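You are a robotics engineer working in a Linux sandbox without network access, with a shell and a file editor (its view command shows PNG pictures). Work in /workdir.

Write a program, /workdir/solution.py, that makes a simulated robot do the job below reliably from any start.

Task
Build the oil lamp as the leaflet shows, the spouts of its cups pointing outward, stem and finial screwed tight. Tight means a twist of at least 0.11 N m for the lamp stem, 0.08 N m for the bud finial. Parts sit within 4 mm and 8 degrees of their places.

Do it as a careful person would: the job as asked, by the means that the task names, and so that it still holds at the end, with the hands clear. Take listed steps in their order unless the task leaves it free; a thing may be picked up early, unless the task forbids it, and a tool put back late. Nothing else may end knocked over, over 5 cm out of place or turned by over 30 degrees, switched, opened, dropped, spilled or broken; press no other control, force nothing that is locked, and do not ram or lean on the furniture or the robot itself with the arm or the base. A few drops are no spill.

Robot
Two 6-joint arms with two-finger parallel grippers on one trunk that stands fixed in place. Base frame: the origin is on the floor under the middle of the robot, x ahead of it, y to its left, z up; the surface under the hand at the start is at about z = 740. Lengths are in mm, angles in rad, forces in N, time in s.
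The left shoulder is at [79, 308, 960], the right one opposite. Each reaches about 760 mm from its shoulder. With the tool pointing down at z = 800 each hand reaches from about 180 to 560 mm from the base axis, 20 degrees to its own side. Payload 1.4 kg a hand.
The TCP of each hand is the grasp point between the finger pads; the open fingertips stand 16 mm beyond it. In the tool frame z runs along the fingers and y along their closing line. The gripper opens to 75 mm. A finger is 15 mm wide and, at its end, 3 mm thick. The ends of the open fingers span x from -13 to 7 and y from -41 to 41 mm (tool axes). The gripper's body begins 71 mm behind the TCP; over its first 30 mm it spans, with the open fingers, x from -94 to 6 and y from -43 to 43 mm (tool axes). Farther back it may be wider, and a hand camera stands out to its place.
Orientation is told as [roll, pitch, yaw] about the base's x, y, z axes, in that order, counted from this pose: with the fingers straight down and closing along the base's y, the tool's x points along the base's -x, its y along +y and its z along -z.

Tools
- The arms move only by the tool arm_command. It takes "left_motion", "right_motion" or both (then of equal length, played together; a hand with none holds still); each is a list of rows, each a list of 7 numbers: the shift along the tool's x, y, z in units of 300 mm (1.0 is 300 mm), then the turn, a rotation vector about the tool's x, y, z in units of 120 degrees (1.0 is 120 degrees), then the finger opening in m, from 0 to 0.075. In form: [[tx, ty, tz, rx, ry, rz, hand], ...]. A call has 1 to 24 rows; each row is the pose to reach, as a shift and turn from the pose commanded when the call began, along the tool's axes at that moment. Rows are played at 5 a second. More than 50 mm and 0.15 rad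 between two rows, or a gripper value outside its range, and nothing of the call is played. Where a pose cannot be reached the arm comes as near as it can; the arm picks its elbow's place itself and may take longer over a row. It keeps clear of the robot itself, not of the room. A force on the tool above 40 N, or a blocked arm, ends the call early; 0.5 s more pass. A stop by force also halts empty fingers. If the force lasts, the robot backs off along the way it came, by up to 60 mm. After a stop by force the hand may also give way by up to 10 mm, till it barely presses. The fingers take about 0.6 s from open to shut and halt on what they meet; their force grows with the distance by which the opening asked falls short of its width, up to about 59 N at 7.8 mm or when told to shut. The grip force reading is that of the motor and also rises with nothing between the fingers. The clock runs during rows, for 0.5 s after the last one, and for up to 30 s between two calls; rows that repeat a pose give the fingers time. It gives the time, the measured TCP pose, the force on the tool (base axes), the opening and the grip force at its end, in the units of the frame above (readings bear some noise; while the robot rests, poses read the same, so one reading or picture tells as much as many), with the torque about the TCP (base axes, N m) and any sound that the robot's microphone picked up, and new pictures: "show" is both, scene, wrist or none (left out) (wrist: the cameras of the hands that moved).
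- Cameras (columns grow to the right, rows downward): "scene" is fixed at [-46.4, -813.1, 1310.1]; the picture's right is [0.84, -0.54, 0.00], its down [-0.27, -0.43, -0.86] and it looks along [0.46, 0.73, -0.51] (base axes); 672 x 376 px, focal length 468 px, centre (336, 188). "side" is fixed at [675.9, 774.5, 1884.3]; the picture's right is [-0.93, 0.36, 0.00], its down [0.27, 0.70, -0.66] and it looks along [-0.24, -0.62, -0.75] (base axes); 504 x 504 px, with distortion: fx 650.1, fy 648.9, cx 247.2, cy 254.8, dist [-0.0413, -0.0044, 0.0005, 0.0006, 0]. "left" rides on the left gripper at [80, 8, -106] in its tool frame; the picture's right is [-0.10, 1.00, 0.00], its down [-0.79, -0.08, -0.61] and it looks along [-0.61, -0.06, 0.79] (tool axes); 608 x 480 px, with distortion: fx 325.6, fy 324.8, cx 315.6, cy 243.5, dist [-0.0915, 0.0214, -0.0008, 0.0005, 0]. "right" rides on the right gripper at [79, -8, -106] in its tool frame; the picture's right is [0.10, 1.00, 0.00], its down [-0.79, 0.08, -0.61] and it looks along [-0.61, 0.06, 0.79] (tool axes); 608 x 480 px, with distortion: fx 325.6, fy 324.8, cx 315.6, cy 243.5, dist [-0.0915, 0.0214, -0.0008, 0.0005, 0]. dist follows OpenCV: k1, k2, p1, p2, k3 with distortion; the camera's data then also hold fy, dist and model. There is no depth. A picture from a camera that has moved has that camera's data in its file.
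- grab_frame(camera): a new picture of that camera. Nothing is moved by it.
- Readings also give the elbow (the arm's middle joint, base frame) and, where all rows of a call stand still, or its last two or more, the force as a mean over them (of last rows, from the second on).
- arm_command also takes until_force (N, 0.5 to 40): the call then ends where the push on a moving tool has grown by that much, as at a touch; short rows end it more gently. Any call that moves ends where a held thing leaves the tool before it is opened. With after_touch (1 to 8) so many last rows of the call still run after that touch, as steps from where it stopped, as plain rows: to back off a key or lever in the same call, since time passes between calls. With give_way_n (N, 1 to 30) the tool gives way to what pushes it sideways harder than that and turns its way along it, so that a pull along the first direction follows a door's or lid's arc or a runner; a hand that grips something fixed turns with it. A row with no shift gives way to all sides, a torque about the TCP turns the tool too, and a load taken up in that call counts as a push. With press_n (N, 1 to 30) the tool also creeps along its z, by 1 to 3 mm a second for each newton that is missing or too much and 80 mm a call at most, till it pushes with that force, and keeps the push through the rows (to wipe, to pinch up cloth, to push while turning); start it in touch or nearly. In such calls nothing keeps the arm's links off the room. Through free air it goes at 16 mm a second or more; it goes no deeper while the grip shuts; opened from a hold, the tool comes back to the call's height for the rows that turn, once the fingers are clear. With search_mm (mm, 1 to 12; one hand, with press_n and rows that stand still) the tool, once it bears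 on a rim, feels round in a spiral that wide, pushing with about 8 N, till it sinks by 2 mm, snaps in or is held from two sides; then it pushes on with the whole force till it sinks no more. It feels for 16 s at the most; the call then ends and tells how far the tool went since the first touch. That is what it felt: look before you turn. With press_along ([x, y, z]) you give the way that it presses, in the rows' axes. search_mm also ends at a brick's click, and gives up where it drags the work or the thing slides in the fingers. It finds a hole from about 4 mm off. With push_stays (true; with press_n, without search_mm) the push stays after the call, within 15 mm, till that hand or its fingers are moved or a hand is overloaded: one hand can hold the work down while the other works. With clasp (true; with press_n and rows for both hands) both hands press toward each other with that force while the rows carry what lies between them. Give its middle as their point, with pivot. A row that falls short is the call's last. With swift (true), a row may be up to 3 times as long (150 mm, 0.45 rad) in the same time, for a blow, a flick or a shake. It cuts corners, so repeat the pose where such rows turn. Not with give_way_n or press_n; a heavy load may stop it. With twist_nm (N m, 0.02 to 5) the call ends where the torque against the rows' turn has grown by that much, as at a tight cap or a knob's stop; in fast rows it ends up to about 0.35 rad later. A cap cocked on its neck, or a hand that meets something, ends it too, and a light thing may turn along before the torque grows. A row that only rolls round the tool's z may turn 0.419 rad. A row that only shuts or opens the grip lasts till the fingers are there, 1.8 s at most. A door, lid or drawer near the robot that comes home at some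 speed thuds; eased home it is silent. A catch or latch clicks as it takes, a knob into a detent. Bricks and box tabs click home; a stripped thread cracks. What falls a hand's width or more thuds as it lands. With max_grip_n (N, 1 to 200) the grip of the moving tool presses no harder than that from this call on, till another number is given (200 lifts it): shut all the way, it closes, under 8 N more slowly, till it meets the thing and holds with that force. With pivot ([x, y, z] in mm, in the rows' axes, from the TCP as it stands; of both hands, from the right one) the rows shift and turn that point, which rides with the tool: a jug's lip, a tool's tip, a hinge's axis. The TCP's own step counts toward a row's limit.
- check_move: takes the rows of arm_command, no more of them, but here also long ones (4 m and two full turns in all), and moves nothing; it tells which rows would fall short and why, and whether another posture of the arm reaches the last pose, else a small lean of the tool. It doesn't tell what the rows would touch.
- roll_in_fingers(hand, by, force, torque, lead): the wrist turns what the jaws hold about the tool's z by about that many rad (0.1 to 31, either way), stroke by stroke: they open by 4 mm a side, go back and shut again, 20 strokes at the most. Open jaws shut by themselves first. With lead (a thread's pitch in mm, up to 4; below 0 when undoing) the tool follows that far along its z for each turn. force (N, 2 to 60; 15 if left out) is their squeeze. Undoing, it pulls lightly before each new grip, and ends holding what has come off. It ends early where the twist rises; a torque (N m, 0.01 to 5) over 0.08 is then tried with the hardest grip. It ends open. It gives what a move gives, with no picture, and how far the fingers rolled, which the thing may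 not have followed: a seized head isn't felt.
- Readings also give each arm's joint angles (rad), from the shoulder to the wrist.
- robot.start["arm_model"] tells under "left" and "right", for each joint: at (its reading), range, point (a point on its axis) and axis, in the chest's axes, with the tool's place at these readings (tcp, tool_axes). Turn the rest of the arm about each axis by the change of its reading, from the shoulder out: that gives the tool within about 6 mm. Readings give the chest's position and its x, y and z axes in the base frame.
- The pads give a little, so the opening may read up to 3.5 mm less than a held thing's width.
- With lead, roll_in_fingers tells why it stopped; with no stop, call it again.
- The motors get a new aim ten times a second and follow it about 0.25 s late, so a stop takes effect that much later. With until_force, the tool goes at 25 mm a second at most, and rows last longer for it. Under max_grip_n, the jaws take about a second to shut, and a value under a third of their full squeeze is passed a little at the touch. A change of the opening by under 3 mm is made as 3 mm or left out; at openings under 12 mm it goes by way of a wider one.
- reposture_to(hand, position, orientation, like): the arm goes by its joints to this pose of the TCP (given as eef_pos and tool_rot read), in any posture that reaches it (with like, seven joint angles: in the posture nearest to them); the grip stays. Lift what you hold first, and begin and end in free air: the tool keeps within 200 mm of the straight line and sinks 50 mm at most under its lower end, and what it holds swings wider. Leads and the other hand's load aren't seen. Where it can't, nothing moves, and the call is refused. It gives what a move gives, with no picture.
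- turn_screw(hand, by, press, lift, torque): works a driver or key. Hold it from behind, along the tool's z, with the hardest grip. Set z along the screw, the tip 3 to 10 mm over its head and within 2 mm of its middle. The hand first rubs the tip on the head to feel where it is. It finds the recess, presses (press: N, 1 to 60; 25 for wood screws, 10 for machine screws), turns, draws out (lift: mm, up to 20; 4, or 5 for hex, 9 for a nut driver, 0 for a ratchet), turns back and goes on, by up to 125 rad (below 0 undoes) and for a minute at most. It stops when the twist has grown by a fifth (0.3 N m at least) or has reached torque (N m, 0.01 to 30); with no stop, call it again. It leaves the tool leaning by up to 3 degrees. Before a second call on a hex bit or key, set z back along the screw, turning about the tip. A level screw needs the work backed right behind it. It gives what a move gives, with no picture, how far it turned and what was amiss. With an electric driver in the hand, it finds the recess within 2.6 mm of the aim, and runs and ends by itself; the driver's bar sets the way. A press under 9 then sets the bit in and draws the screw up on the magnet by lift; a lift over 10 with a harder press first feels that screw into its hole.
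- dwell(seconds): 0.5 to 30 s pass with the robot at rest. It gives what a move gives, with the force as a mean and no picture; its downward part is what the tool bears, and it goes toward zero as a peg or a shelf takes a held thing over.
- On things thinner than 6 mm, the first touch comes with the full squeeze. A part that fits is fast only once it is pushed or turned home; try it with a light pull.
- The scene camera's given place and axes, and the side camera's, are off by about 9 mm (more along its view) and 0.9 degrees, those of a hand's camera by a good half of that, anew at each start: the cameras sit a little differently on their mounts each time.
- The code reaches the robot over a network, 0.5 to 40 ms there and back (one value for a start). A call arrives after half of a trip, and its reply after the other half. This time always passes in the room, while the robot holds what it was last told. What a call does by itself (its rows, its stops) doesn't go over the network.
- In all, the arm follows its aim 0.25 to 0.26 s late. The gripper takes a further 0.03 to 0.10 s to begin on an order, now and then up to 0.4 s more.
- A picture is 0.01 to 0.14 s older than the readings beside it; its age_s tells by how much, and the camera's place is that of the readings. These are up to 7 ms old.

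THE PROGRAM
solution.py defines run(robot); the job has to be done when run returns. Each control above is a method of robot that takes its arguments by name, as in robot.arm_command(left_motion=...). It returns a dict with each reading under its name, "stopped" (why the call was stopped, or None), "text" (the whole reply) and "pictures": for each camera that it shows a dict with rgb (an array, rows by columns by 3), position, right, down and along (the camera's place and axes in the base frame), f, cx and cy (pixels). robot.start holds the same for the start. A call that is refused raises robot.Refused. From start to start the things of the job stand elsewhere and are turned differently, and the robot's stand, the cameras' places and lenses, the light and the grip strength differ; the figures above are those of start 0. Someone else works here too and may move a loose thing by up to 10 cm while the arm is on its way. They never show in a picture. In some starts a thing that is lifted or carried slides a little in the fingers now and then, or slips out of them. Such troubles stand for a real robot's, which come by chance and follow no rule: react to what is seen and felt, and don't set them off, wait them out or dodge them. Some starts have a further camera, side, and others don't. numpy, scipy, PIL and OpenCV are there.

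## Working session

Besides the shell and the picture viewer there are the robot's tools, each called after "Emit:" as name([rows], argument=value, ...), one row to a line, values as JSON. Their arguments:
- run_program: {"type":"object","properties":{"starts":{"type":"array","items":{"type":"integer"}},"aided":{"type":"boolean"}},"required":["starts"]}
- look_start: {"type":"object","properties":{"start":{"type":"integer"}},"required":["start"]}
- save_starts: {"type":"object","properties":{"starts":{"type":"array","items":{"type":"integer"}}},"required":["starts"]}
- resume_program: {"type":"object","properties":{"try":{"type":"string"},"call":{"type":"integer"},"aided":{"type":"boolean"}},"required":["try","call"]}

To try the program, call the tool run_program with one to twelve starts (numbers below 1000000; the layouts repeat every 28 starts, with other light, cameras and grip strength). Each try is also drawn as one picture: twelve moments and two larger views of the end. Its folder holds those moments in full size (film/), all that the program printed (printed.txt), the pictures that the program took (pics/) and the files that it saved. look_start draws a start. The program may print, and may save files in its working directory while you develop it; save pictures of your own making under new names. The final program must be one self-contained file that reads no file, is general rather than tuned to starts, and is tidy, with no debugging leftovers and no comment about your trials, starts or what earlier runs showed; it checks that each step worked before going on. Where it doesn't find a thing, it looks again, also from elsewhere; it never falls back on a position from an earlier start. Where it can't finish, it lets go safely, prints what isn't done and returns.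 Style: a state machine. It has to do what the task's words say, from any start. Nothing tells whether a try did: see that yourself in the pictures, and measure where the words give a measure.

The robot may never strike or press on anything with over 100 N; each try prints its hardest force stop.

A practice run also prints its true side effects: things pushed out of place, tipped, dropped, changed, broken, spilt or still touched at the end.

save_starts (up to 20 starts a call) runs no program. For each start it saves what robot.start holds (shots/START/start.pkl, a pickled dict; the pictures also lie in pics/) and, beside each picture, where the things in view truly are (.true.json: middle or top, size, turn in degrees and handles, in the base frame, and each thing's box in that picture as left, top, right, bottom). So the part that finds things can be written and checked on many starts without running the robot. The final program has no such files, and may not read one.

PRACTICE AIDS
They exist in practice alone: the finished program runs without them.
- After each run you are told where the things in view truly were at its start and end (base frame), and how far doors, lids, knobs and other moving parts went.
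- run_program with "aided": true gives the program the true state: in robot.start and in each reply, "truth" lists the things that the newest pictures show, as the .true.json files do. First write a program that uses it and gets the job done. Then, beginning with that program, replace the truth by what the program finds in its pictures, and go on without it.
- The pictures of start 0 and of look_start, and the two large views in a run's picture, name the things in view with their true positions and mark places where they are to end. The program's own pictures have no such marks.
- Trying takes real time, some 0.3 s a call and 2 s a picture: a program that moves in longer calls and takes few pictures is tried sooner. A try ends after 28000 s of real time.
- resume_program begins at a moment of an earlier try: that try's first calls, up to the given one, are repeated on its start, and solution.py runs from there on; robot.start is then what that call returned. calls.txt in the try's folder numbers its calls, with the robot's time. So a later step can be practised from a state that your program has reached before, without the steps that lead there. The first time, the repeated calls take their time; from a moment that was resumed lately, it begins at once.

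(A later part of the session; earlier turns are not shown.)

```bash
cd /workdir && cat src/80_states* src/27_kinds*
```

```text
# ---------------------------------------------------------------------------------------------
# The job
# ---------------------------------------------------------------------------------------------

HARD = 3.0
PATIENCE = 24


class Builder(Fitting):
    """The state machine. Each state is a method that does its step, checks it, and gives the next state."""

    def __init__(self, robot):
        super().__init__(robot)
        self.troubles = (Interrupted, robot.Refused)
        self.grasp = self.fitting = self.angle = self.lost_at = None
        self.direct = self.cleared = False
        self.best_progress = self.attempts = self.refits = 0

    def run(self):
        state = self.survey
        while state:
            note("STATE", None, [], state.__name__)  #DEV
            try:
                state = state()
            except self.troubles as trouble:
                print(f"{state.__name__}: {trouble}")
                self.attempts += 2
                state = self.recover
            if state and self.attempts > PATIENCE:
                state = self.give_up

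    @property
    def holder(self):
        return next((hand for hand in self.hands if hand.part), None)

    def slack_screw(self):
        return next((part for part in self.bench.fitted if part.kind.thread and not part.tight), None)

    def next_kind(self):
        return next((kind for kind in LEAFLET_ORDER if self.bench.free_seats(kind)), None)

    def loose_of(self, kind):
        return [part for part in self.bench.loose if part.kind is kind]

    def all_picks(self, parts, bench):
        return np.array([self.pick_efforts(part, bench.obstacles(part)) for part in parts])

    def lamp_turns(self):
        """The angles by which the lamp may be turned, the least first, each with its cost."""
        steps = range(-18, 0) if self.bench.fitted_of(STEMS) else [*range(-10, 0), *range(1, 11)]
        return [(step * 18 * DEG, 0.8 + 0.1 * abs(step)) for step in sorted(steps, key=abs)]

    def way_to_uncover(self, parts, cost):
        """Whether turning the lamp, or drawing it away, would free one of these parts; sets the angle and the site."""
        bench = self.bench
        away = min(((bench.lamp.middle - part.middle) * [1, 1, 0] for part in parts), key=norm)
        if norm(away) > 170 or self.attempts < 2:
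            return False
        then, self.angle = min((self.all_picks(parts, bench.turned(angle)).min() + bother, angle)
                               for angle, bother in self.lamp_turns()[:8])
        note("uncover", None, [], cost, then, self.angle / DEG, away)  #DEV
        if then > 2 * HARD:
            sites = bench.lamp.pose[:3, 3] + 25 * toward(heading(away) + np.array([0, 45, -45, 80, -80]) * DEG)
            bench.site = sites[bench.on_board(sites, 55).argmax()]
        return then < cost or not np.isfinite(cost)

    def choose_site(self):
        """Chooses where to build: where the lamp stands, unless a place nearby is much easier to reach."""
        bench = self.bench
        here = standing(place_of(bench.lamp.pose))[:3, 3]
        spots = apply(bench.board, np.mgrid[-90:91:10, -300:61:10, :1].reshape(3, -1).T)
        spots = np.r_[[here], spots[norm(spots - (bench.board @ RACK_SEATS[0])[:3, 3]) > 150]]
        near, far = np.sort([norm((spots - hand.shoulder)[:, :2]) for hand in self.hands], 0)
        racker = min(self.hands, key=lambda hand: norm((bench.board @ RACK[1])[:3, 3] - hand.shoulder))
        costs = (np.maximum(norm((spots - racker.shoulder)[:, :2]) - 390, 0) / 100) ** 2 + (np.maximum(near - 400, 0) / 100) ** 2
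        costs += (np.clip(far - 430, 0, 150) / 150) ** 2 + (np.maximum(330 - spots[:, 0], 0) / 30) ** 2
        costs += norm(spots - here) / 350 + 1.0 * (norm(spots - here) > 0)
        costs += sum(0.4 * (norm((spots - part.middle)[:, :2]) < 135) for part in bench.loose if part.kind is not ARMS)
        bench.site = spots[costs.argmin() if not bench.fitted else 0]
        note("site", None, [], here, bench.site, costs[0], costs.min())  #DEV

    # States

    def survey(self):
        """Finds the base, calibrates both arms on it, and maps the bench."""
        first = self.find_lamp()
        self.places = self.places or [place_of(self.bench.lamp.pose)]
        for hand in sorted(self.hands, key=lambda hand: hand is not first):
            self.calibrate_hand(hand, 7)
        if not any(hand.calibrated for hand in self.hands):
            raise Interrupted("the base shows too badly to calibrate an arm on it")
        self.map_furniture()
        self.explore()
        self.choose_site()
        return self.choose

    def search(self):
        """Looks for the parts whose places are not known."""
        self.explore(self.lost_at)
        self.lost_at = None
        lacking = [kind.name for kind in LEAFLET_ORDER if self.missing(kind) > 0]
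        if lacking:
            print("not found:", ", ".join(lacking))
            self.attempts += 6
        return self.choose

    def choose(self):
        """Decides what the leaflet asks for next, and how to go about it."""
        progress = len(self.bench.fitted) + sum(part.tight for part in self.bench.fitted)
        self.attempts += 1
        if progress > self.best_progress:
            self.best_progress, self.attempts, self.vain_looks = progress, 0, []
        kind = self.next_kind()
        if self.slack_screw():
            return self.tighten
        if not kind:
            return self.inspect
        if not self.loose_of(kind) or self.lost_at is not None:
            return self.search
        return self.plan if self.cleared else self.clear

    def clear(self):
        """Picks out a part that could hardly be taken from under the lamp's arms later."""
        bench = self.bench
        for part in sorted(bench.loose, key=lambda part: norm(part.middle - bench.site)):
            if part.kind is not ARMS and norm(part.middle - bench.site) < 240:
                now, later = (self.pick_efforts(part, bench.obstacles(part, later=later)) for later in (False, True))
                if later.min() > now.min() + 1:
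                    self.fitting = self.fitting_efforts(part.kind, bench).min(-1).clip(max=20)
                    onward = self.roadmap(part, self.fitting)[2].clip(max=40)
                    self.grasp, self.direct = self.best_grasp([part], (now + onward[..., None])[None]), False
                    note("clear", None, [], part.kind.name, part.middle, now.min(), later.min(), self.grasp.cost)  #DEV
                    self.attempts -= 1
                    return self.pick
        self.cleared, self.angle = True, 0
        return self.turn if norm(bench.site - bench.lamp.pose[:3, 3]) > 30 else self.choose

    def plan(self):
        """Picks a part and a grasp, and weighs turning the lamp or laying the part elsewhere first."""
        kind, bench = self.next_kind(), self.bench
        parts = self.loose_of(kind)
        picks, fitting = self.all_picks(parts, bench), self.fitting_efforts(kind, bench)
        if picks.min() > HARD and self.way_to_uncover(parts, picks.min()):
            return self.turn
        self.grasp, self.direct, self.angle = self.best_grasp(parts, picks + fitting), True, 0
        cost, best_fitting = self.grasp.cost, fitting
        for angle, bother in self.lamp_turns() if kind.count > 1 and np.isfinite(picks.min()) else []:
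            if cost > bother + kind.hold_costs.min() + 0.3:
                fitted = self.fitting_efforts(kind, bench.turned(angle)) + bother
                best_fitting = np.minimum(best_fitting, fitted)
                if (picks + fitted).min() < cost:
                    cost, self.angle = (picks + fitted).min(), angle
        self.fitting = best_fitting.min(-1)
        if cost > DETOUR + self.fitting.min() + 0.5:
            onward = self.roadmap(parts[picks.min((1, 2, 3)).argmin()], self.fitting)[2]
            detour = self.best_grasp(parts, picks + onward[..., None])
            if detour.cost < cost:
                cost, self.grasp, self.direct, self.angle = detour.cost, detour, False, 0
        for part in parts if kind.waist and cost > HARD else []:
            for skew in (self.skew_grasp(part, hand) for hand in self.hands):
                if skew.cost + DETOUR + self.fitting.min() + 1 < cost:
                    cost, self.grasp, self.direct, self.angle = skew.cost + DETOUR + self.fitting.min() + 1, skew, False, 0
        note("plan", None, [], kind.name, self.grasp.part.middle, self.grasp.hand.name, self.direct, self.angle / DEG, cost, picks.min(), fitting.min(), self.grasp.skew)  #DEV
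        if not np.isfinite(cost):
            self.lost_at = parts[0].middle
            bench.loose.remove(parts[0])
            raise Interrupted(f"no hand can take the {kind.name} as it lies")
        return self.turn if self.angle else self.pick

    def turn(self):
        self.move_lamp(self.angle)
        return self.choose

    def pick(self):
        """Looks at the part from close by, and takes it if it lies as planned."""
        grasp = self.grasp
        self.lost_at, planned = grasp.part.middle, self.tool_for(grasp)
        self.vain_looks.append((self.tool_for(grasp, 30) @ grasp.hand.mount())[:3, 3])
        part = self.examine(self.approach(grasp), grasp.part)
        tools = np.array([planned, part.pose @ grasp.pose])
        self.lost_at, change = None, step_of(inv(tools[0]) @ tools[1])
        before, now = effort(grasp.hand, tools, grasp.opening, self.bench.obstacles(part))
        moved = norm(change[:3]) > 16 or norm(change[3:]) > 12 * DEG
        if part.kind is not grasp.part.kind or moved or now > before + 2.5 and self.attempts < 6:
            note("replan", None, [], change, before, now)  #DEV
            self.vain_looks.pop()
            return self.choose
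        grasp = grasp._replace(part=part)
        self.close_on(grasp)
        self.lift(grasp)
        self.vain_looks.pop()
        self.refits = 0
        return self.mount if self.direct else self.lay_down

    def lay_down(self):
        self.direct = False
        self.set_down(self.holder, self.fitting)
        return self.choose

    def mount(self):
        """Puts the held part in its seat."""
        hand = self.holder
        part = hand.part
        cost, seat, roll = self.best_seat(hand)
        note("seat", None, [], part.kind.name, hand.name, seat, cost, roll / DEG, lean_of(self.over(hand, seat, 0, roll) @ DOWN) / DEG)  #DEV
        self.refits += 1
        if not np.isfinite(cost) or self.refits > 2:
            return self.lay_down
        self.insert(hand, seat, roll)
        part.seat = seat
        part.pose = inv(self.bench.lamp.pose) @ self.bench.seat_pose(part.kind, seat) @ shift(0, 0, part.kind.thread)
        self.bench.fitted.append(part)
        self.leave(hand, part)
        return self.choose

    def tighten(self):
        self.screw(self.slack_screw())
        return self.choose

    def inspect(self):
        """Looks the finished lamp over, and takes the hands away."""
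        self.check_lamp(min(self.hands, key=lambda hand: hand in self.away))
        for hand in self.hands:
            self.park(hand)
        print("The lamp is built.")

    def recover(self):
        """Gets the working hand clear, and looks again at the lamp."""
        hand = self.holder or min(self.hands, key=lambda hand: hand in self.away)
        self.withdraw(hand)
        if self.bench.site is None:
            return self.survey
        self.check_lamp(hand)
        if hand.part:
            return self.mount if self.direct else self.lay_down
        return self.choose

    def give_up(self):
        """Puts down what is held, takes the hands away and tells what is not done."""
        for hand in sorted(self.hands, key=lambda hand: not hand.part):
            with contextlib.suppress(*self.troubles):
                self.withdraw(hand)
                if hand.part:
                    self.set_down(hand, self.fitting)
            with contextlib.suppress(*self.troubles):
                self.park(hand)
        undone = [f"{len(self.bench.free_seats(kind))} x {kind.name} not fitted"
                  for kind in LEAFLET_ORDER if self.bench.free_seats(kind)]
        undone += [f"{part.kind.name} not tight" for part in [self.slack_screw()] if part]
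        print("Not done:", "; ".join(undone) or "the last look at the lamp")
        self.attempts = 0

    # Recovery

    def withdraw(self, hand):
        """Backs a hand off from whatever it was doing, and notices if it has lost its part."""
        if hand.part and hand.grip(0) < 0.5 * hand.width:
            print(f"the {hand.part.kind.name} has fallen")
            self.lost_at, hand.part = hand.tool[:3, 3], None
        with contextlib.suppress(Interrupted):
            if hand.part:
                hand.sync()
                hand.line(shift(0, 0, hand.part.kind.depth + 10) @ hand.tool, 6, touching=True)
            elif self.bench.obstacles().clearance(hand.tool, hand_balls(hand)) < 15:
                self.let_go(hand)

    def check_lamp(self, hand):
        """Finds the lamp anew, and makes sure from two sides that the parts on it are in their seats."""
        bench, views = self.bench, []
        for yaws in ((-45, -25, 0), (45, 25)):
            tools = self.outlooks(hand, apply(bench.lamp.pose, 90 * Z), (220, 260, 300, 350), yaws, (0, 12, 24, 36), 930)
            if len(tools):
                distance = norm((tools @ hand.mount())[:, :3, 3] - bench.lamp.middle)
                views.append(self.look_from(hand, tools[np.argmin(hand.strain(tools) + distance / 200)]))
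                try:
                    self.see_lamp(views[-1], 6, (0, -12, 12))
                except Interrupted:
                    self.find_lamp(hand)
                    self.choose_site()
                    self.cleared, views = False, []
        last = bench.fitted[-1].kind if bench.fitted else None
        for part in [part for part in bench.fitted if part.kind in (last, CUPS) and not part.tight]:
            if views and not self.sits(part, views):
                self.lost_at = bench.pose_of(part)[:3, 3]
                self.unseat(views[-1], part)


def run(robot):
    Builder(robot).run()

DOWN = np.diag([-1.0, 1.0, -1.0, 1.0])
ROLLS = np.arange(-180, 180, 15) * DEG


def standing(place):
    """Pose of the base on the board, from its place (x, y, turn)."""
    return shift(place * [1, 1, 0] + BOARD * Z) @ spin(place[..., 2])


def place_of(pose):
    return np.r_[apply(pose, 70 * Z)[:2], heading(pose[:3, 0])]


def hold(point, pitch, beyond):
    """Tool pose in a part's frame, leaning toward -x, with the fingertips so far beyond the point.

    The camera is on the tool's lower side where the pitch (in degrees) is above 0, else on its upper side.
    """
    return shift(point) @ spin(np.pi * (pitch < 0)) @ turn(-pitch * DEG * Y) @ DOWN @ shift(1.5, 0, beyond - 16)


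def holds_above(point, width, drop, pitches):
    """Holds whose lowest fingertip corner stays that far under the point: (pose, width, cost in fitting)."""
    return [(hold(point, p, min(drop, (drop - 6.3 * abs(np.sin(p * DEG))) / np.cos(p * DEG))), width, (p / 25) ** 2)
            for p in pitches]


def holds_across(point, width, pitches):
    """Holds on a part that lies on its side.

    The steeper ones serve only to lay it elsewhere. A camera on the upper side looks along the part and sees it badly.
    """
    return [(hold(point, side * p, 6.5), width, cost if p < 50 else np.inf)
            for p in pitches for side, cost in ((1, 1.5), (-1, 7))]


def pan_holds():
    """Holds across an arm's pan, for an arm that lies on its side or stands far off."""
    slants = [(90, side * p) for p in (32, 39, 46, 62, 78, 100) for side in (1, -1)] + [(30, 51), (30, 56)]
    return [(shift(PEG_AT, 0, 4.6) @ spin(way * azimuth * DEG) @ hold((0, 0, 0), p, 7), 22, 2.5 if abs(p) < 50 else np.inf)
            for azimuth, p in slants for way in (1, -1)]


def tipped(*leans):
    return turn(np.multiply.outer(leans, Y) * DEG)


class Kind:
    """A kind of part: its seats on the lamp, how it may lie, and the holds that the fingers can take on it.

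    From the mouth of its seat the part's tip sinks by depth, of which thread is screwed; below home it is in.
    Rests are the turns in which it can be set down, and falls those in which it may be found besides.
    Rolls are the turns of a hold round the part's axis, with their costs; without them the part is round.
    The waist is the height of a place on the axis that can be gripped from any side while the part lies.
    """

    def __init__(self, name, shape, holds, seats=(), depth=0, thread=0, tip=(0, 0, 0), rests=(), falls=(), rolls=None,
                 waist=None):
        self.name, self.shape, self.waist = name, shape, waist
        self.seats, self.rests, self.falls = (np.reshape(poses, (-1, 4, 4)) for poses in (seats, rests, falls))
        self.count, self.depth, self.thread, self.tip = len(self.seats), depth, thread, np.array(tip, float)
        self.home = min(thread + 3, (thread + depth) / 2)
        self.holds, self.widths, self.hold_costs = map(np.array, zip(*holds))
        self.round = rolls is None
        self.rolls, self.roll_costs = (ROLLS, 0 * ROLLS) if self.round else map(np.array, rolls)
        self.grasps = spin(self.rolls)[None] @ self.holds[:, None]
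        self.balls = np.insert(thinned(shape.skin, 10), 3, 4, axis=1)

    def tip_offset(self, pose):
        """How far the tip is from its place, for a pose in the seat's frame."""
        return apply(pose, self.tip) - self.tip

    def resting(self, turns, spots):
        """Poses with these turns in which the part's middle is over the spots and it touches their level."""
        lowest = (turns[..., 2, :3] @ self.shape.points.T).min(-1)
        middle = apply(turns, self.shape.centre)
        return shift(spots - middle * [1, 1, 0] - lowest[..., None] * Z) @ turns


PITCHES, STEEP, ACROSS = (0, 5, 10, 15, 20, 25, 30, 38), (0, 8, 16, 24, 32, 42), (40, 44, 48, 70, 90, 110, 122)
BASES = Kind("base", BASE, holds_above((0, 0, 70), 60, 8, PITCHES + (46,)))
ARMS = Kind("arm", ARM, holds_above((5.5, 0, 6), 8.2, 4.5, PITCHES + (46,)) + pan_holds(),
            spin(SLOTS) @ shift(SLOT_RADIUS, 0, HUB_TOP), 15.4, tip=(0, 0, -15.5),
            rests=[*tipped(-2.5) @ turn(np.outer([1, -1], X) * 78.5 * DEG), *tipped(-10)], rolls=([0.0], [0.0]))
COLLARS = Kind("collar", COLLAR, holds_above((0, 0, 14), 25, 7.5, PITCHES + (-15, -30, 46)), shift(0, 0, 86.8), 26.2,
               rests=tipped(0), falls=tipped(180))
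STEMS = Kind("stem", STEM, holds_above((0, 0, 29), 23.6, 10, STEEP) + holds_across((0, 0, 29), 23.6, ACROSS),
             shift(0, 0, 102.8), 10.2, 4, rests=tipped(0, 92.7), waist=29)
CUPS = Kind("cup", CUP,
            holds_above((0, 0, 24), 42, 11, PITCHES + (-15, -30, -38)) + holds_across((0, 0, 23), 42, (48, 65, 90)),
            ARMS.seats @ ON_PEG, 8.6, rests=tipped(0, 62),
            falls=[*tipped(62) @ spin(np.array([-45, 45, -100, 100, 180]) * DEG), *tipped(180)],
            rolls=(ROLLS, 0.3 * np.sin(ROLLS) ** 2 + 8 * np.sin(ROLLS) ** 8), waist=21)
DISHES = Kind("dish", DISH, holds_above((0, 0, 18), 18.3, 11, PITCHES + (-15, -30, 46)), shift(0, 0, 160), 32.8,
              rests=tipped(0), falls=tipped(165))
FINIALS = Kind("finial", FINIAL, holds_above((0, 0, 17), 22, 13, STEEP) + holds_across((0, 0, 21), 22, ACROSS),
               shift(0, 0, 184), 8.6, 5.5, rests=tipped(0, 90), waist=21)
SLANTS = spin(ROLLS)[:, None] @ np.array([hold((0, 0, 0), p, 6.5) for p in (-43, -36, -25, 0, 25, 36, 43, 48)])
LEAFLET_ORDER = (ARMS, COLLARS, STEMS, CUPS, DISHES, FINIALS)


@functools.lru_cache(64)
def gripper_balls(opening):
    """Balls (x, y, z, radius) that fill the gripper, its camera and the wrist."""
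    balls = []
    for z in (14, 8, 1, -8, -19, -32, -47, -58):
        _, front, back, thick, relief = (np.interp(z, FINGER[:, 0], column) for column in FINGER.T)
        radius = max(thick / 2, 2)
        count = int((front - back) / (2 * radius + 4)) + 1
        for x, r in np.linspace([front - radius, radius], [back + min(radius, 4), min(radius, 4)], count + 1):
            balls += [(x, side * (opening / 2 + relief + r), z, r) for side in (1, -1)]
    balls += [(x, y, -87, 20) for x in (-76, -44, -12) for y in (-36, 0, 36)]
    balls += [(-44, 0, -125, 36), (-44, 0, -180, 38), (-44, 0, -235, 50), (15, 0, -120, 14), (48, 0, -120, 14),
              (87, 0, -116, 21)]
    return np.array(balls)
```

```bash
cd /workdir && cat src/30_vision*; cat dev/ex.py
```

```text
# ---------------------------------------------------------------------------------------------
# Matching meshes to pictures
# ---------------------------------------------------------------------------------------------

Fit = namedtuple("Fit", "pose score information count")
Materials = namedtuple("Materials", "felt white metal hidden")


class View:
    """A picture with its camera model and the camera's pose."""

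    def __init__(self, picture, pose=None):
        self.rgb = picture["rgb"]
        self.size = np.array(self.rgb.shape[1::-1])
        self.focal = np.array([picture["f"], picture.get("fy", picture["f"])])
        self.middle = np.array([picture["cx"], picture["cy"]]) - 0.5
        self.dist = np.array(picture.get("dist", np.zeros(5)), float)
        axes = Rotation.from_matrix(np.c_[picture["right"], picture["down"], picture["along"]])
        self.given = frame(axes.as_matrix(), picture["position"])
        self.pose = self.given if pose is None else pose
        self.blockers = []
        self.last_row = self.size[1]
        colour = self.rgb.astype(np.float32)
        soft = cv2.GaussianBlur(colour, (0, 0), 0.7)
        self.red, self.yellow = (np.log((soft[..., k] + 10) / (soft[..., k + 1] + 10)) for k in (0, 1))
        self.light = soft[..., 1]
        yellow = np.minimum(self.yellow + 0.5 * np.clip((self.light - 205) / 30, 0, 1), 0.5)
        self.features = np.dstack([cv2.GaussianBlur(16 * np.sqrt(colour + 8), (0, 0), 0.7), 130 * yellow])

    def pixels(self, local):
        """Pixels of points given in the camera's frame."""
        depth = np.maximum(local[..., 2], 1)
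        x, y = local[..., 0] / depth, local[..., 1] / depth
        k1, k2, p1, p2, k3 = self.dist
        r = np.minimum(x * x + y * y, 4)
        gain = 1 + r * (k1 + r * (k2 + r * k3))
        return np.stack([x * gain + 2 * p1 * x * y + p2 * (r + 2 * x * x),
                         y * gain + 2 * p2 * x * y + p1 * (r + 2 * y * y)], -1) * self.focal + self.middle

    def project(self, points):
        return self.pixels(apply(inv(self.pose), points))

    def inside(self, pixels, margin=4):
        return (pixels > margin).all(-1) & (pixels < [self.size[0] - 1 - margin, self.last_row - 1 - margin]).all(-1)

    def on_plane(self, pixels, z):
        """Where the rays through these pixels meet a level plane."""
        matrix = np.r_[np.c_[np.diag(self.focal), self.middle], [Z]]
        flat = cv2.undistortPoints(np.array(pixels, float).reshape(-1, 1, 2), matrix, self.dist)[:, 0]
        rays = np.c_[flat, np.ones(len(flat))] @ self.pose[:3, :3].T
        return self.pose[:3, 3] + rays * (z - self.pose[2, 3]) / np.minimum(rays[:, 2:], -0.02)

    def silhouette(self, shapes):
        """Mask of the pixels that these (shape, pose) cover."""
        mask = np.zeros(self.light.shape, np.uint8)
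        for shape, pose in shapes:
            local = apply(inv(self.pose) @ pose, shape.points)
            facing = shape.normals @ apply(inv(pose), self.pose[:3, 3]) > shape.levels
            faces = shape.faces[facing & (local[shape.faces, 2] > 20).all(1)]
            for corners in np.round(4 * self.pixels(local)).clip(-1e5, 1e5).astype(np.int32)[faces]:
                cv2.fillConvexPoly(mask, corners, 1, shift=2)
        return mask > 0

    def materials(self):
        felt = (self.red > 0.27) & (self.yellow < 0.1) & (self.light > 35)
        yellow = self.yellow - (np.median(self.yellow[felt]) + 0.02 if felt.sum() > 5000 else 0)
        hidden = grown(self.silhouette(self.blockers), 4)
        hidden[self.last_row:] = True
        white = (self.light > 150) & (yellow < 0.13) & (self.red < 0.13)
        brass = ((yellow > 0.33) | (yellow - self.red > 0.15) & (yellow > 0.2)) & (self.light > 40)
        metal = grown(grown(brass | (self.light > 190) & (self.red < 0.1), 2), -2)
        return Materials(*(mask & ~hidden for mask in (felt, white, metal)), hidden)

    def ground_of(self, mask, z, stride=3):
        """Points on a level plane that the mask's pixels show."""
        pixels = np.argwhere(mask[::stride, ::stride])[:, ::-1] * stride
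        return self.on_plane(pixels, z) if len(pixels) else np.zeros((0, 3))

    def sample(self, mask, points):
        """The mask's values where these points show; False outside the picture."""
        pixels = self.project(points)
        columns, rows = np.round(pixels.clip(0, self.size - 1)).astype(int).T
        return mask[rows, columns] & self.inside(pixels)


def grown(mask, pixels):
    disc = cv2.getStructuringElement(cv2.MORPH_ELLIPSE, (2 * abs(pixels) + 1,) * 2)
    return (cv2.dilate if pixels > 0 else cv2.erode)(mask.astype(np.uint8), disc) > 0


def blobs(mask, least):
    """The mask's connected pieces of at least so many pixels, the largest first."""
    _, labels, stats, _ = cv2.connectedComponentsWithStats(mask.astype(np.uint8))
    return [labels == k + 1 for k in np.argsort(-stats[1:, 4]) if stats[k + 1, 4] >= least]


class Contour:
    """The edges that a view should show of a shape, or of a rigid group of (shape, pose), and those it does show."""

    def __init__(self, view, body, pose, others=(), spacing=3):
        self.view, self.local = view, inv(view.pose) @ pose
        members = [(body, np.eye(4))] if isinstance(body, Shape) else body
        eye = inv(self.local)[:3, 3]
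        outlines = [(place, *shape.outline(apply(inv(place), eye), spacing / view.focal[0])) for shape, place in members]
        points = np.concatenate([apply(place, points) for place, points, _, _ in outlines])
        along = np.concatenate([along @ place[:3, :3].T for place, _, along, _ in outlines])
        outward = np.concatenate([outward @ place[:3, :3].T for place, _, _, outward in outlines])
        seen = apply(self.local, points)
        keep = (seen[:, 2] > 20) & view.inside(view.pixels(seen))
        for shape, place in [*members, *((other, inv(pose) @ place) for other, place in [*view.blockers, *others])]:
            back = inv(place)
            keep[keep] = ~shape.hides(apply(back, eye), apply(back, points[keep]))
        if len(members) == 1: self.src = (members[0][0].src[0][keep], members[0][0].src[1][keep])  #DEV
        self.points, self.seen = points[keep], seen[keep]
        self.pixels = view.pixels(self.seen)
        self.normals = unit(self.motion(along[keep])) @ [[0, -1], [1, 0]]
        side = (self.motion(outward[keep]) * self.normals).sum(1)
        self.normals[side < 0] *= -1
        self.rim = (side != 0) & members[0][0].brass

    def __len__(self):
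        return len(self.points)

    def motion(self, directions):
        return (self.view.pixels(self.seen + 0.01 * directions @ self.local[:3, :3].T) - self.pixels) / 0.01

    def jacobian(self):
        """Pixels across the edge for each unit of a small step of the shape."""
        slide = np.stack([(self.motion(axis) * self.normals).sum(1) for axis in (X, Y, Z)], 1)
        return np.c_[slide, np.cross(self.points, slide)]

    def edges(self, reach):
        """Offsets and weights of the picture's edges across the contour; brass ending counts most."""
        offsets = np.arange(-reach - 0.5, reach + 0.75, 0.5)
        grid = self.pixels[:, None] + offsets[:, None] * self.normals[:, None]
        sideways = (self.normals @ [[0, 1], [-1, 0]])[:, None]
        values = sum(cv2.remap(self.view.features, (grid + k * sideways).astype(np.float32), None,
                               cv2.INTER_LINEAR, borderMode=cv2.BORDER_REPLICATE) for k in (-1.2, 0, 1.2)) / 3
        slope = values[:, 2:] - values[:, :-2]
        fading = np.maximum(-slope[..., 3], 0) * self.rim[:, None]
        strength = np.hypot(norm(slope[..., :3]), fading)
        a, b, c, fading = strength[:, :-2], strength[:, 1:-1], strength[:, 2:], fading[:, 1:-1]
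        peak = (b > a) & (b >= c)
        offsets = offsets[2:-2] + 0.25 * peak * (a - c) / np.minimum(a - 2 * b + c, -1e-6)
        plain = np.where(self.rim[:, None], 0.6, 1)
        weights = peak * b * b / (b * b + 100) * (plain + (1 - plain) * fading ** 2 / (fading ** 2 + 64))
        best = np.argsort(-weights, 1)[:, :max(4, int(0.8 * reach))]
        return np.take_along_axis(offsets, best, 1), np.take_along_axis(weights, best, 1)


def nearest_edges(offsets, weights, guess, blur):
    """Expected offset of each contour point, and how far it can be trusted."""
    likely = weights * np.exp(-0.5 * ((offsets - guess[:, None]) / blur) ** 2)
    total = likely.sum(1)
    trust = total / (total + 0.15) * np.minimum(2 * likely.max(1) + 0.2, 1)
    return (likely * offsets).sum(1) / (total + 1e-9), 0.3 * trust / blur ** 2


def agreement(offsets, weights, guess=0, blur=0.8):
    return (weights * np.exp(-0.5 * ((offsets - np.reshape(guess, (-1, 1))) / blur) ** 2)).max(1)


def search(contour, modes):
    """Best mix of the modes for a contour, by a swarm that narrows step by step."""
    effect = contour.jacobian() @ modes
    reach = float(np.clip(np.ceil(2.5 * norm(effect).max()), 5, 45))
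    offsets, weights = (part.astype(np.float32) for part in contour.edges(reach))
    grid = np.arange(-reach, reach + 0.1, 0.25, dtype=np.float32)
    rows = np.arange(len(effect), dtype=np.int32) * len(grid)
    size = modes.shape[1]
    shake = np.linalg.cholesky(np.linalg.inv(effect.T @ effect / len(effect) + 4 * np.eye(size)))
    swarm = RNG.normal(size=(min(3000, 40 * 3 ** size), size))
    for blur, keep, children in ((2.0, 80, 10), (1.4, 50, 10), (1.0, 25, 14), (0.8, 8, 25), (0.7, 1, 0)):
        table = (weights[..., None] * np.exp(-0.5 * ((offsets[..., None] - grid) / blur) ** 2)).max(1)
        table[:, [0, -1]] = 0
        for spread in (0.5, 0.35):
            moved = swarm.astype(np.float32) @ effect.T.astype(np.float32)
            cells = np.clip((moved + reach) * 4 + 0.5, 0, len(grid) - 1).astype(np.int32) + rows
            merit = table.ravel()[cells].mean(1) - 0.004 * (swarm ** 2).sum(1)
            swarm = swarm[np.argsort(-merit)[:keep]]
            jitter = RNG.normal(size=(len(swarm) * children, size)) @ shake.T * blur * spread
            swarm = np.concatenate([swarm, np.repeat(swarm, children, 0) + jitter])
    return swarm[0]


def fit(view, body, guess, modes, others=(), searches=1):
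    """Pose of a body near a guess, where modes (see freedom) tell how far off the guess may be."""
    mix = np.zeros(modes.shape[1])
    for attempt in range(searches):
        contour = Contour(view, body, guess @ nudge(modes @ mix), others, 4)
        if len(contour) >= 10:
            mix += search(contour, modes / 2 ** attempt) / 2 ** attempt
    for blur in (1.2, 0.9, 0.7):
        contour = Contour(view, body, guess @ nudge(modes @ mix), others)
        if len(contour) < 10:
            return Fit(guess, 0.0, np.zeros((6, 6)), 0)
        offsets, weights = contour.edges(4)
        jacobian = contour.jacobian()
        effect, change = jacobian @ modes, np.zeros(len(mix))
        for _ in range(6):
            wanted, trust = nearest_edges(offsets, weights, effect @ change, blur)
            change = np.linalg.solve((effect.T * trust) @ effect + np.eye(len(mix)), effect.T @ (trust * wanted) - mix)
        mix += change
    score = agreement(offsets, weights, effect @ change).mean()
    return Fit(guess @ nudge(modes @ mix), score, (jacobian.T * trust) @ jacobian, len(contour))



def overlay(view, points, spacing, poses, evidence, blob):
    """Slides the outline of points, in each pose, to where it covers the most evidence round a blob.

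    Gives the poses, moved level, and the evidence that each covers.
    """
    middles = apply(poses, points.mean(0))
    cell = 1.25 * spacing * view.focal[0] / apply(inv(view.pose), middles[0])[2]
    pixels, centres = view.project(apply(poses, points)), view.project(middles)
    reach = int(abs(pixels - centres[:, None]).max() / cell) + 1
    field = np.pad(cv2.resize(evidence, None, fx=1 / cell, fy=1 / cell, interpolation=cv2.INTER_AREA), reach + 2)
    left, top, width, height = (np.array(cv2.boundingRect(blob.astype(np.uint8))) / cell).astype(int)
    field = field[top:top + height + 2 * reach + 5, left:left + width + 2 * reach + 5]
    moved, merits = [], []
    for pose, middle, cells in zip(poses, middles, np.round((pixels - centres[:, None]) / cell).astype(int) + reach):
        outline = np.zeros((2 * reach + 1,) * 2, np.float32)
        outline[cells[:, 1], cells[:, 0]] = 1
        _, merit, _, place = cv2.minMaxLoc(cv2.matchTemplate(field, outline, cv2.TM_CCORR))
        moved.append(shift(view.on_plane((np.add(place, [left, top]) - 1.5) * cell, middle[2])[0] - middle) @ pose)
        merits.append(merit * cell ** 2)
    return np.array(moved), np.array(merits)

"helpers for aided experiments"
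from dv import *
def P(p,yaw=0,tilt=0,az=None):
    az=yaw if az is None else az
    return shift(p)@turn(-tilt*DEG*toward(np.array((az+90)*DEG)))@spin(yaw*DEG)@DOWN
def tr(o,name): return [t for t in o.get('truth') or [] if name in t['name']]
def aim_at(h,target,dist,yaw,tilt,az=None):
    R=P([0,0,0],yaw,tilt,az); c=R@h.mount()
    return shift(np.array(target)-c[:3,3]-dist*unit(c[:3,2]-0.25*c[:3,1]))@R
def goto(h,M,hold=2):
    q,r=h.joints_for(M)
    if r<0.0: raise Interrupted(f'unreachable {M[:3,3]}')
    h.sync(); h.follow(q[None],hold=hold)
def finger_fit(h,v):
    b=v.blockers; v.blockers=[]
    f=fit(v,b[0][0],v.tool,freedom([4,4,6],.6*DEG,h.mount()),searches=2); v.blockers=b
    return (h,inv(v.pose)@f.pose,whitening(f.information,freedom(.3,.2*DEG))),f.score
def base_pose(p): return shift(p[0],p[1],BOARD)@spin(p[2])
def fmt(M): s=step_of(M); return f'{s[:3]} {s[3:]/DEG}'
def quick_cal(h,place,n=10):
    S=[];F=[];places=[np.array(place,float)]; c=np.array([*place[:2],800]); az=heading(c-h.shoulder)/DEG; rng=np.random.default_rng(0); k=0
    while len(S)<n and k<300:
        k+=1; M=aim_at(h,c,rng.uniform(230,300),az+rng.uniform(-100,100),rng.uniform(-8,25),az+rng.uniform(-60,60))
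        if h.joints_for(M)[1]<0.05 or M[2,3]<895: continue
        goto(h,M); v=h.look()
        if len(F)<3:
            f,sc=finger_fit(h,v); F.append(f); print('finger',sc,fmt(inv(h.given_mount)@inv(f[1])))
            places=calibrate([h],S,F,places); h.locate(v)
        g=base_pose(places[0]); w=1 if len(S)>2 else 3
        f=fit(v,BASE,g,freedom(4*w,1*DEG*w,shift(0,0,50)),searches=2); print('base',f.score,f.count,fmt(inv(g)@f.pose))
        if f.score>0.4:
            S.append((h,0,v.joints,inv(v.pose)@f.pose,whitening(f.information,freedom(.5,.15*DEG,inv(f.pose)@v.tool))))
            t=time.time(); places=calibrate([h],S,F,places)
    print('errors',h.errors[:6]/DEG,h.errors[6:9],h.errors[9:]/DEG,places,time.time()-t)
    return places[0]
def setup(robot,cal,start=27):
    now=robot.start; robot.start=pickle.load(open(f'/workdir/shots/{start}/start.pkl','rb'))
    h=Hand(robot,'left'); h.other=Hand(robot,'right'); robot.start=now; h.reply=h.other.reply=now
    h.errors,p,_,_=pickle.load(open(cal,'rb')); h.aim=h.joints
    h.asked=h.reading('opening') if h.reading('gripper_force')<8 else 0
    return h,p
LOG=[]
def keep(v,tag,**kw):
    LOG.append(dict(tag=tag,pic=dict(rgb=v.rgb,f=v.focal[0],fy=v.focal[1],cx=v.middle[0]+.5,cy=v.middle[1]+.5,dist=v.dist,right=v.given[:3,0],down=v.given[:3,1],along=v.given[:3,2],position=v.given[:3,3]),pose=v.pose,tool=v.tool,opening=v.opening,**kw))
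    pickle.dump(LOG,open('views.pkl','wb'))
def views(f):
    V=[]
    for d in pickle.load(open(f,'rb')):
        v=View(d['pic'],d['pose']); v.tool=d['tool']; v.opening=d['opening']; v.last_row=345; v.blockers=[(finger_shape(v.opening),v.tool)]; v.d=d; V.append(v)
    return V
def settle(h,M,n=4,tol=0.7):
    for i in range(n):
        e=step_of(inv(M)@h.tool); print('   settle',e[:3],e[3:]/DEG)
        if norm(e[:3])<tol and norm(e[3:])<0.012: break
        if i==n-1: break
        d=h.joints_for(M)[0]-h.joints; off=h.aim-h.joints
        lead=np.where(abs(d)>0.003,np.where(off*np.sign(d)>0.8*h.DRAG,off,np.sign(d)*h.DRAG*0.9),off-d)
        h.play((h.joints+d+lead)[None],1)
def show(o,h,tag=''): print(tag,{k:v for k,v in o.items() if k not in('text','pictures','truth') and not k.startswith(('left','right','chest'))},'tool',h.tool[:3,3],'F',o['left_contact_force'],o['left_moment'],'open',o['left_opening'],o['left_gripper_force'])
class Rig:
    def __init__(s,h,B,shape,H,name,seat):
        s.h,s.B,s.shape,s.H,s.name,s.seat=h,B,shape,H,name,seat; s.extra=[]
    def see(s,tag=None,hs=.4):
        h=s.h; v=h.look(); o=[(sh,s.B@M) for sh,M in s.extra]
        f=fit(v,BASE,s.B,freedom(2,[.3*DEG,.3*DEG,1.5*DEG],shift(0,0,70)),[(s.shape,v.tool@s.H)]+o); s.B=f.pose
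        g=fit(v,s.shape,v.tool@s.H,freedom(hs,1*DEG),[(BASE,s.B)]+o); s.H=inv(v.tool)@g.pose
        e=step_of(inv(s.B@s.seat)@g.pose)
        if tag: keep(v,tag,items=[(s.name,g.pose),('BASE',s.B)]); print(f'  {tag} sc {f.score:.2f} {g.score:.2f} rel',e[:3],e[3:]/DEG,'H',s.H[:3,3],'B',s.B[:3,3],round(heading(s.B[:3,0])/DEG,1))
        return e
    def goal(s,d,yaw=0): return s.B@s.seat@shift(d)@spin(yaw*DEG)@inv(s.H)
def tipjac(h,tip):
    q=h.joints; T0=h.tool; J=h.kinematics.jacobian(q+h.deviation(q)); w=T0[:3,:3]@J[3:]; v=T0[:3,:3]@J[:3]+np.cross(w.T,tip-T0[:3,3]).T
    return v,w
BREAK=np.array([.007,.026,.016,.0125,.011,.0125])
def align(g,tip,depth,off=(0,0),tol=.45,yaw=True,n=8,say=True):
    h=g.h; extra=np.zeros(6); last=None; log=[]
    rest=h.joints; h.play(rest[None],0)
    for i in range(n):
        g.see(); Pp=h.tool@g.H; S=g.B@g.seat; t=apply(Pp,tip); m=apply(S,np.add(tip,[*off,depth])); v,w=tipjac(h,t)
        ya=step_of(S@inv(Pp))[5] if yaw else 0
        x=np.linalg.solve(np.r_[v,w[2:]][:,[1,3,4,5]],np.r_[m-t,ya]); height=t[2]-m[2]
        err=(v[:,3:5]@x[1:3])[:2]; log.append(f'({err[0]:.1f},{err[1]:.1f},{ya/DEG:.1f},h{height:.1f})')
        if norm(err)<tol and abs(ya)<1*DEG or i==n-1: break
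        d=np.r_[0,0,0,x[1:]]; d[abs(d)<[1,1,1,.0013,.0013,.008]]=0
        if last is not None:
            stuck=(last*d>0)&(abs(d)>.6*abs(last)); extra[stuck]+=.002; extra[last*d<0]=np.maximum(extra[last*d<0]-.001,-.003)
        last=d; q=h.joints; q[:3]=rest[:3]
        h.play(np.array([q+d+np.sign(d)*(BREAK+extra)]*2+[q+d]),0)
    if say: print('  align',*log)
    return height,v
def lower(g,height,v,by=3):
    h=g.h; a=h.aim.copy(); s=-np.sign(v[2,1]); q=h.joints
    aims=np.tile(a,(4,1)); aims[:,1]=q[1]+s*np.linspace(.015,.02+(height+by)/abs(v[2,1]),4)
    h.play(aims,1)
def body_room(M):
    W=apply(M,np.array([[0,0,0],[-20,0,-45],[-44,0,-90],[-44,0,-166],[-44,0,-230],[87,0,-116]])); r=np.array([7,35,50,24,5,-8])
    d=np.stack([W[...,0]-174,W[...,2]-880],-1); box=norm(np.maximum(d,0))+np.minimum(d.max(-1),0)-r
    sh=np.hypot(norm(abs(W[...,:2])-[60,300]),np.maximum(W[...,2]-993,0))-r-70
    return np.minimum(box,sh).min(-1)
def notes(run):
    import glob
    f=open((glob.glob(f'/workdir/runs/{run}*')+glob.glob(f'/workdir/mock/{run}'))[0]+'/notes.pkl','rb'); out=[]
    def mk(d):
        v=View({**d['pic'],'rgb':cv2.imdecode(d['pic']['jpg'],1)},d['pose']); v.tool=d['tool']; v.joints=d['joints']; v.opening=d['opening']; v.last_row=345; v.blockers=[(finger_shape(v.opening),v.tool)]; v.d=d; return v
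    while True:
        try: d=pickle.load(f)
        except EOFError: return out
        out.append(lambda d=d: mk(d))
def bench27(robot,cls):
    now=robot.start; robot.start=pickle.load(open('/workdir/shots/27/start.pkl','rb')); w=cls(robot); robot.start=now
    for h in w.hands: h.reply=now; h.aim=h.joints; h.asked=h.reading('opening') if h.reading('gripper_force')<8 else 0
    w.hands[0].errors,p,_,_=pickle.load(open('/workdir/tmp/cal27.pkl','rb')); w.away={w.hands[1]}; w.hands=w.hands[:1]
    b=w.bench; b.lamp=Part(BASES,base_pose(p)); b.board=shift(p[0]-10,p[1],749)@spin(p[2]); w.site=Site(p,p)
    b.fitted=[Part(ARMS,shift(19.5,0,HUB_TOP)@turn(2*DEG*Y))]
    b.loose=[Part(ARMS,b.board@M) for M in RACK_SEATS[1:]]
    def put(k,x,y,az=0,lean=0): b.loose.append(Part(k,k.resting(spin(az*DEG)@turn(Y*lean*DEG),np.array([x-5,y-2,749.]))))
    put(COLLARS,239,289); put(STEMS,237,44,129.7,92.7); put(FINIALS,418,-39,30,90); put(DISHES,434,-201)
    for x,y,a in((328,-64,114),(386,-342,20),(240,-226,-63),(501,88,64),(246,-39,-84)): put(CUPS,x,y,a)
    b.clutter=np.array([[560+h*.45,y,740+h] for y in range(-250,250,10) for h in range(0,300,10)],float)
    return w
class FakeRobot:
    def __init__(s,start): s.start=start
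def survey(s,run='030'):
    st,D=pickle.load(open(f'/workdir/runs/{run}_start{s}/survey.pkl','rb')); R=FakeRobot(st); H={n:Hand(R,n) for n in('left','right')}; V=[]
    for d in D:
        v=H[d['hand']].view_of({**d['pic'],'rgb':cv2.imdecode(d['pic']['rgb'],1)}); v.truth=d['truth']; v.hand=H[d['hand']]; V.append(v)
    return R,H,V
def compare(w,s):
    import truth
    T=truth.things(s%28); L=list(w.bench.loose); key={'arm':'lamp arm','cup':'oil cup','collar':'locking collar','dish':'top dish','stem':'lamp stem','finial':'bud finial'}
    for p in sorted(L,key=lambda p:p.kind.name):
        t=min((t for t in T if t['name']==key[p.kind.name]),key=lambda t:norm(p.middle-t['centre']),default=None)
        if t: print('CMP',p.kind.name,f'{p.merit:.2f}',p.middle.round(),'off',(p.middle-t['centre']).round(),'lean',round(lean_of(p.pose)/DEG),t['tilt'],'yaw',round(heading(p.pose[:3,0])/DEG),t['yaw'])
    print('CMP missing',[w.missing(k) for k in LEAFLET_ORDER],'board',place_of(w.bench.board)/[1,1,DEG],'base',w.places[-1]/[1,1,DEG],[t['centre'] for t in T if 'base' in t['name']])
def verdict(robot):
    T=[]
    for c in ('scene','side','left','right'):
        try: r=robot.grab_frame(camera=c)
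        except Exception: continue
        for t in r.get('truth') or []:
            if not any(o['name']==t['name'] and o['centre']==t['centre'] for o in T): T.append(t)
    ref=[t for t in T if t['name'] in('oil lamp base','locking collar','lamp stem')]
    if not ref: return print('VERDICT none')
    c=np.array(sorted(ref,key=lambda t:t['name'][0]!='o')[0]['centre']); out={}
    for t in T:
        d=np.array(t['centre'])-c
        if any(k in t['name'] for k in('lamp','cup','collar','dish','finial')): out.setdefault(t['name'].split()[-1],[]).append(f"r{norm(d[:2]):.0f}z{t['centre'][2]:.0f}"+(f"y{wrap(t['yaw']*DEG-heading(d))/DEG:.0f}" if 'cup' in t['name'] else '')+(f"t{t['tilt']:.0f}" if t['tilt']>2.5 else ''))
    print('VERDICT',c[:2],'; '.join(f"{k} {' '.join(v)}" for k,v in sorted(out.items())))
```

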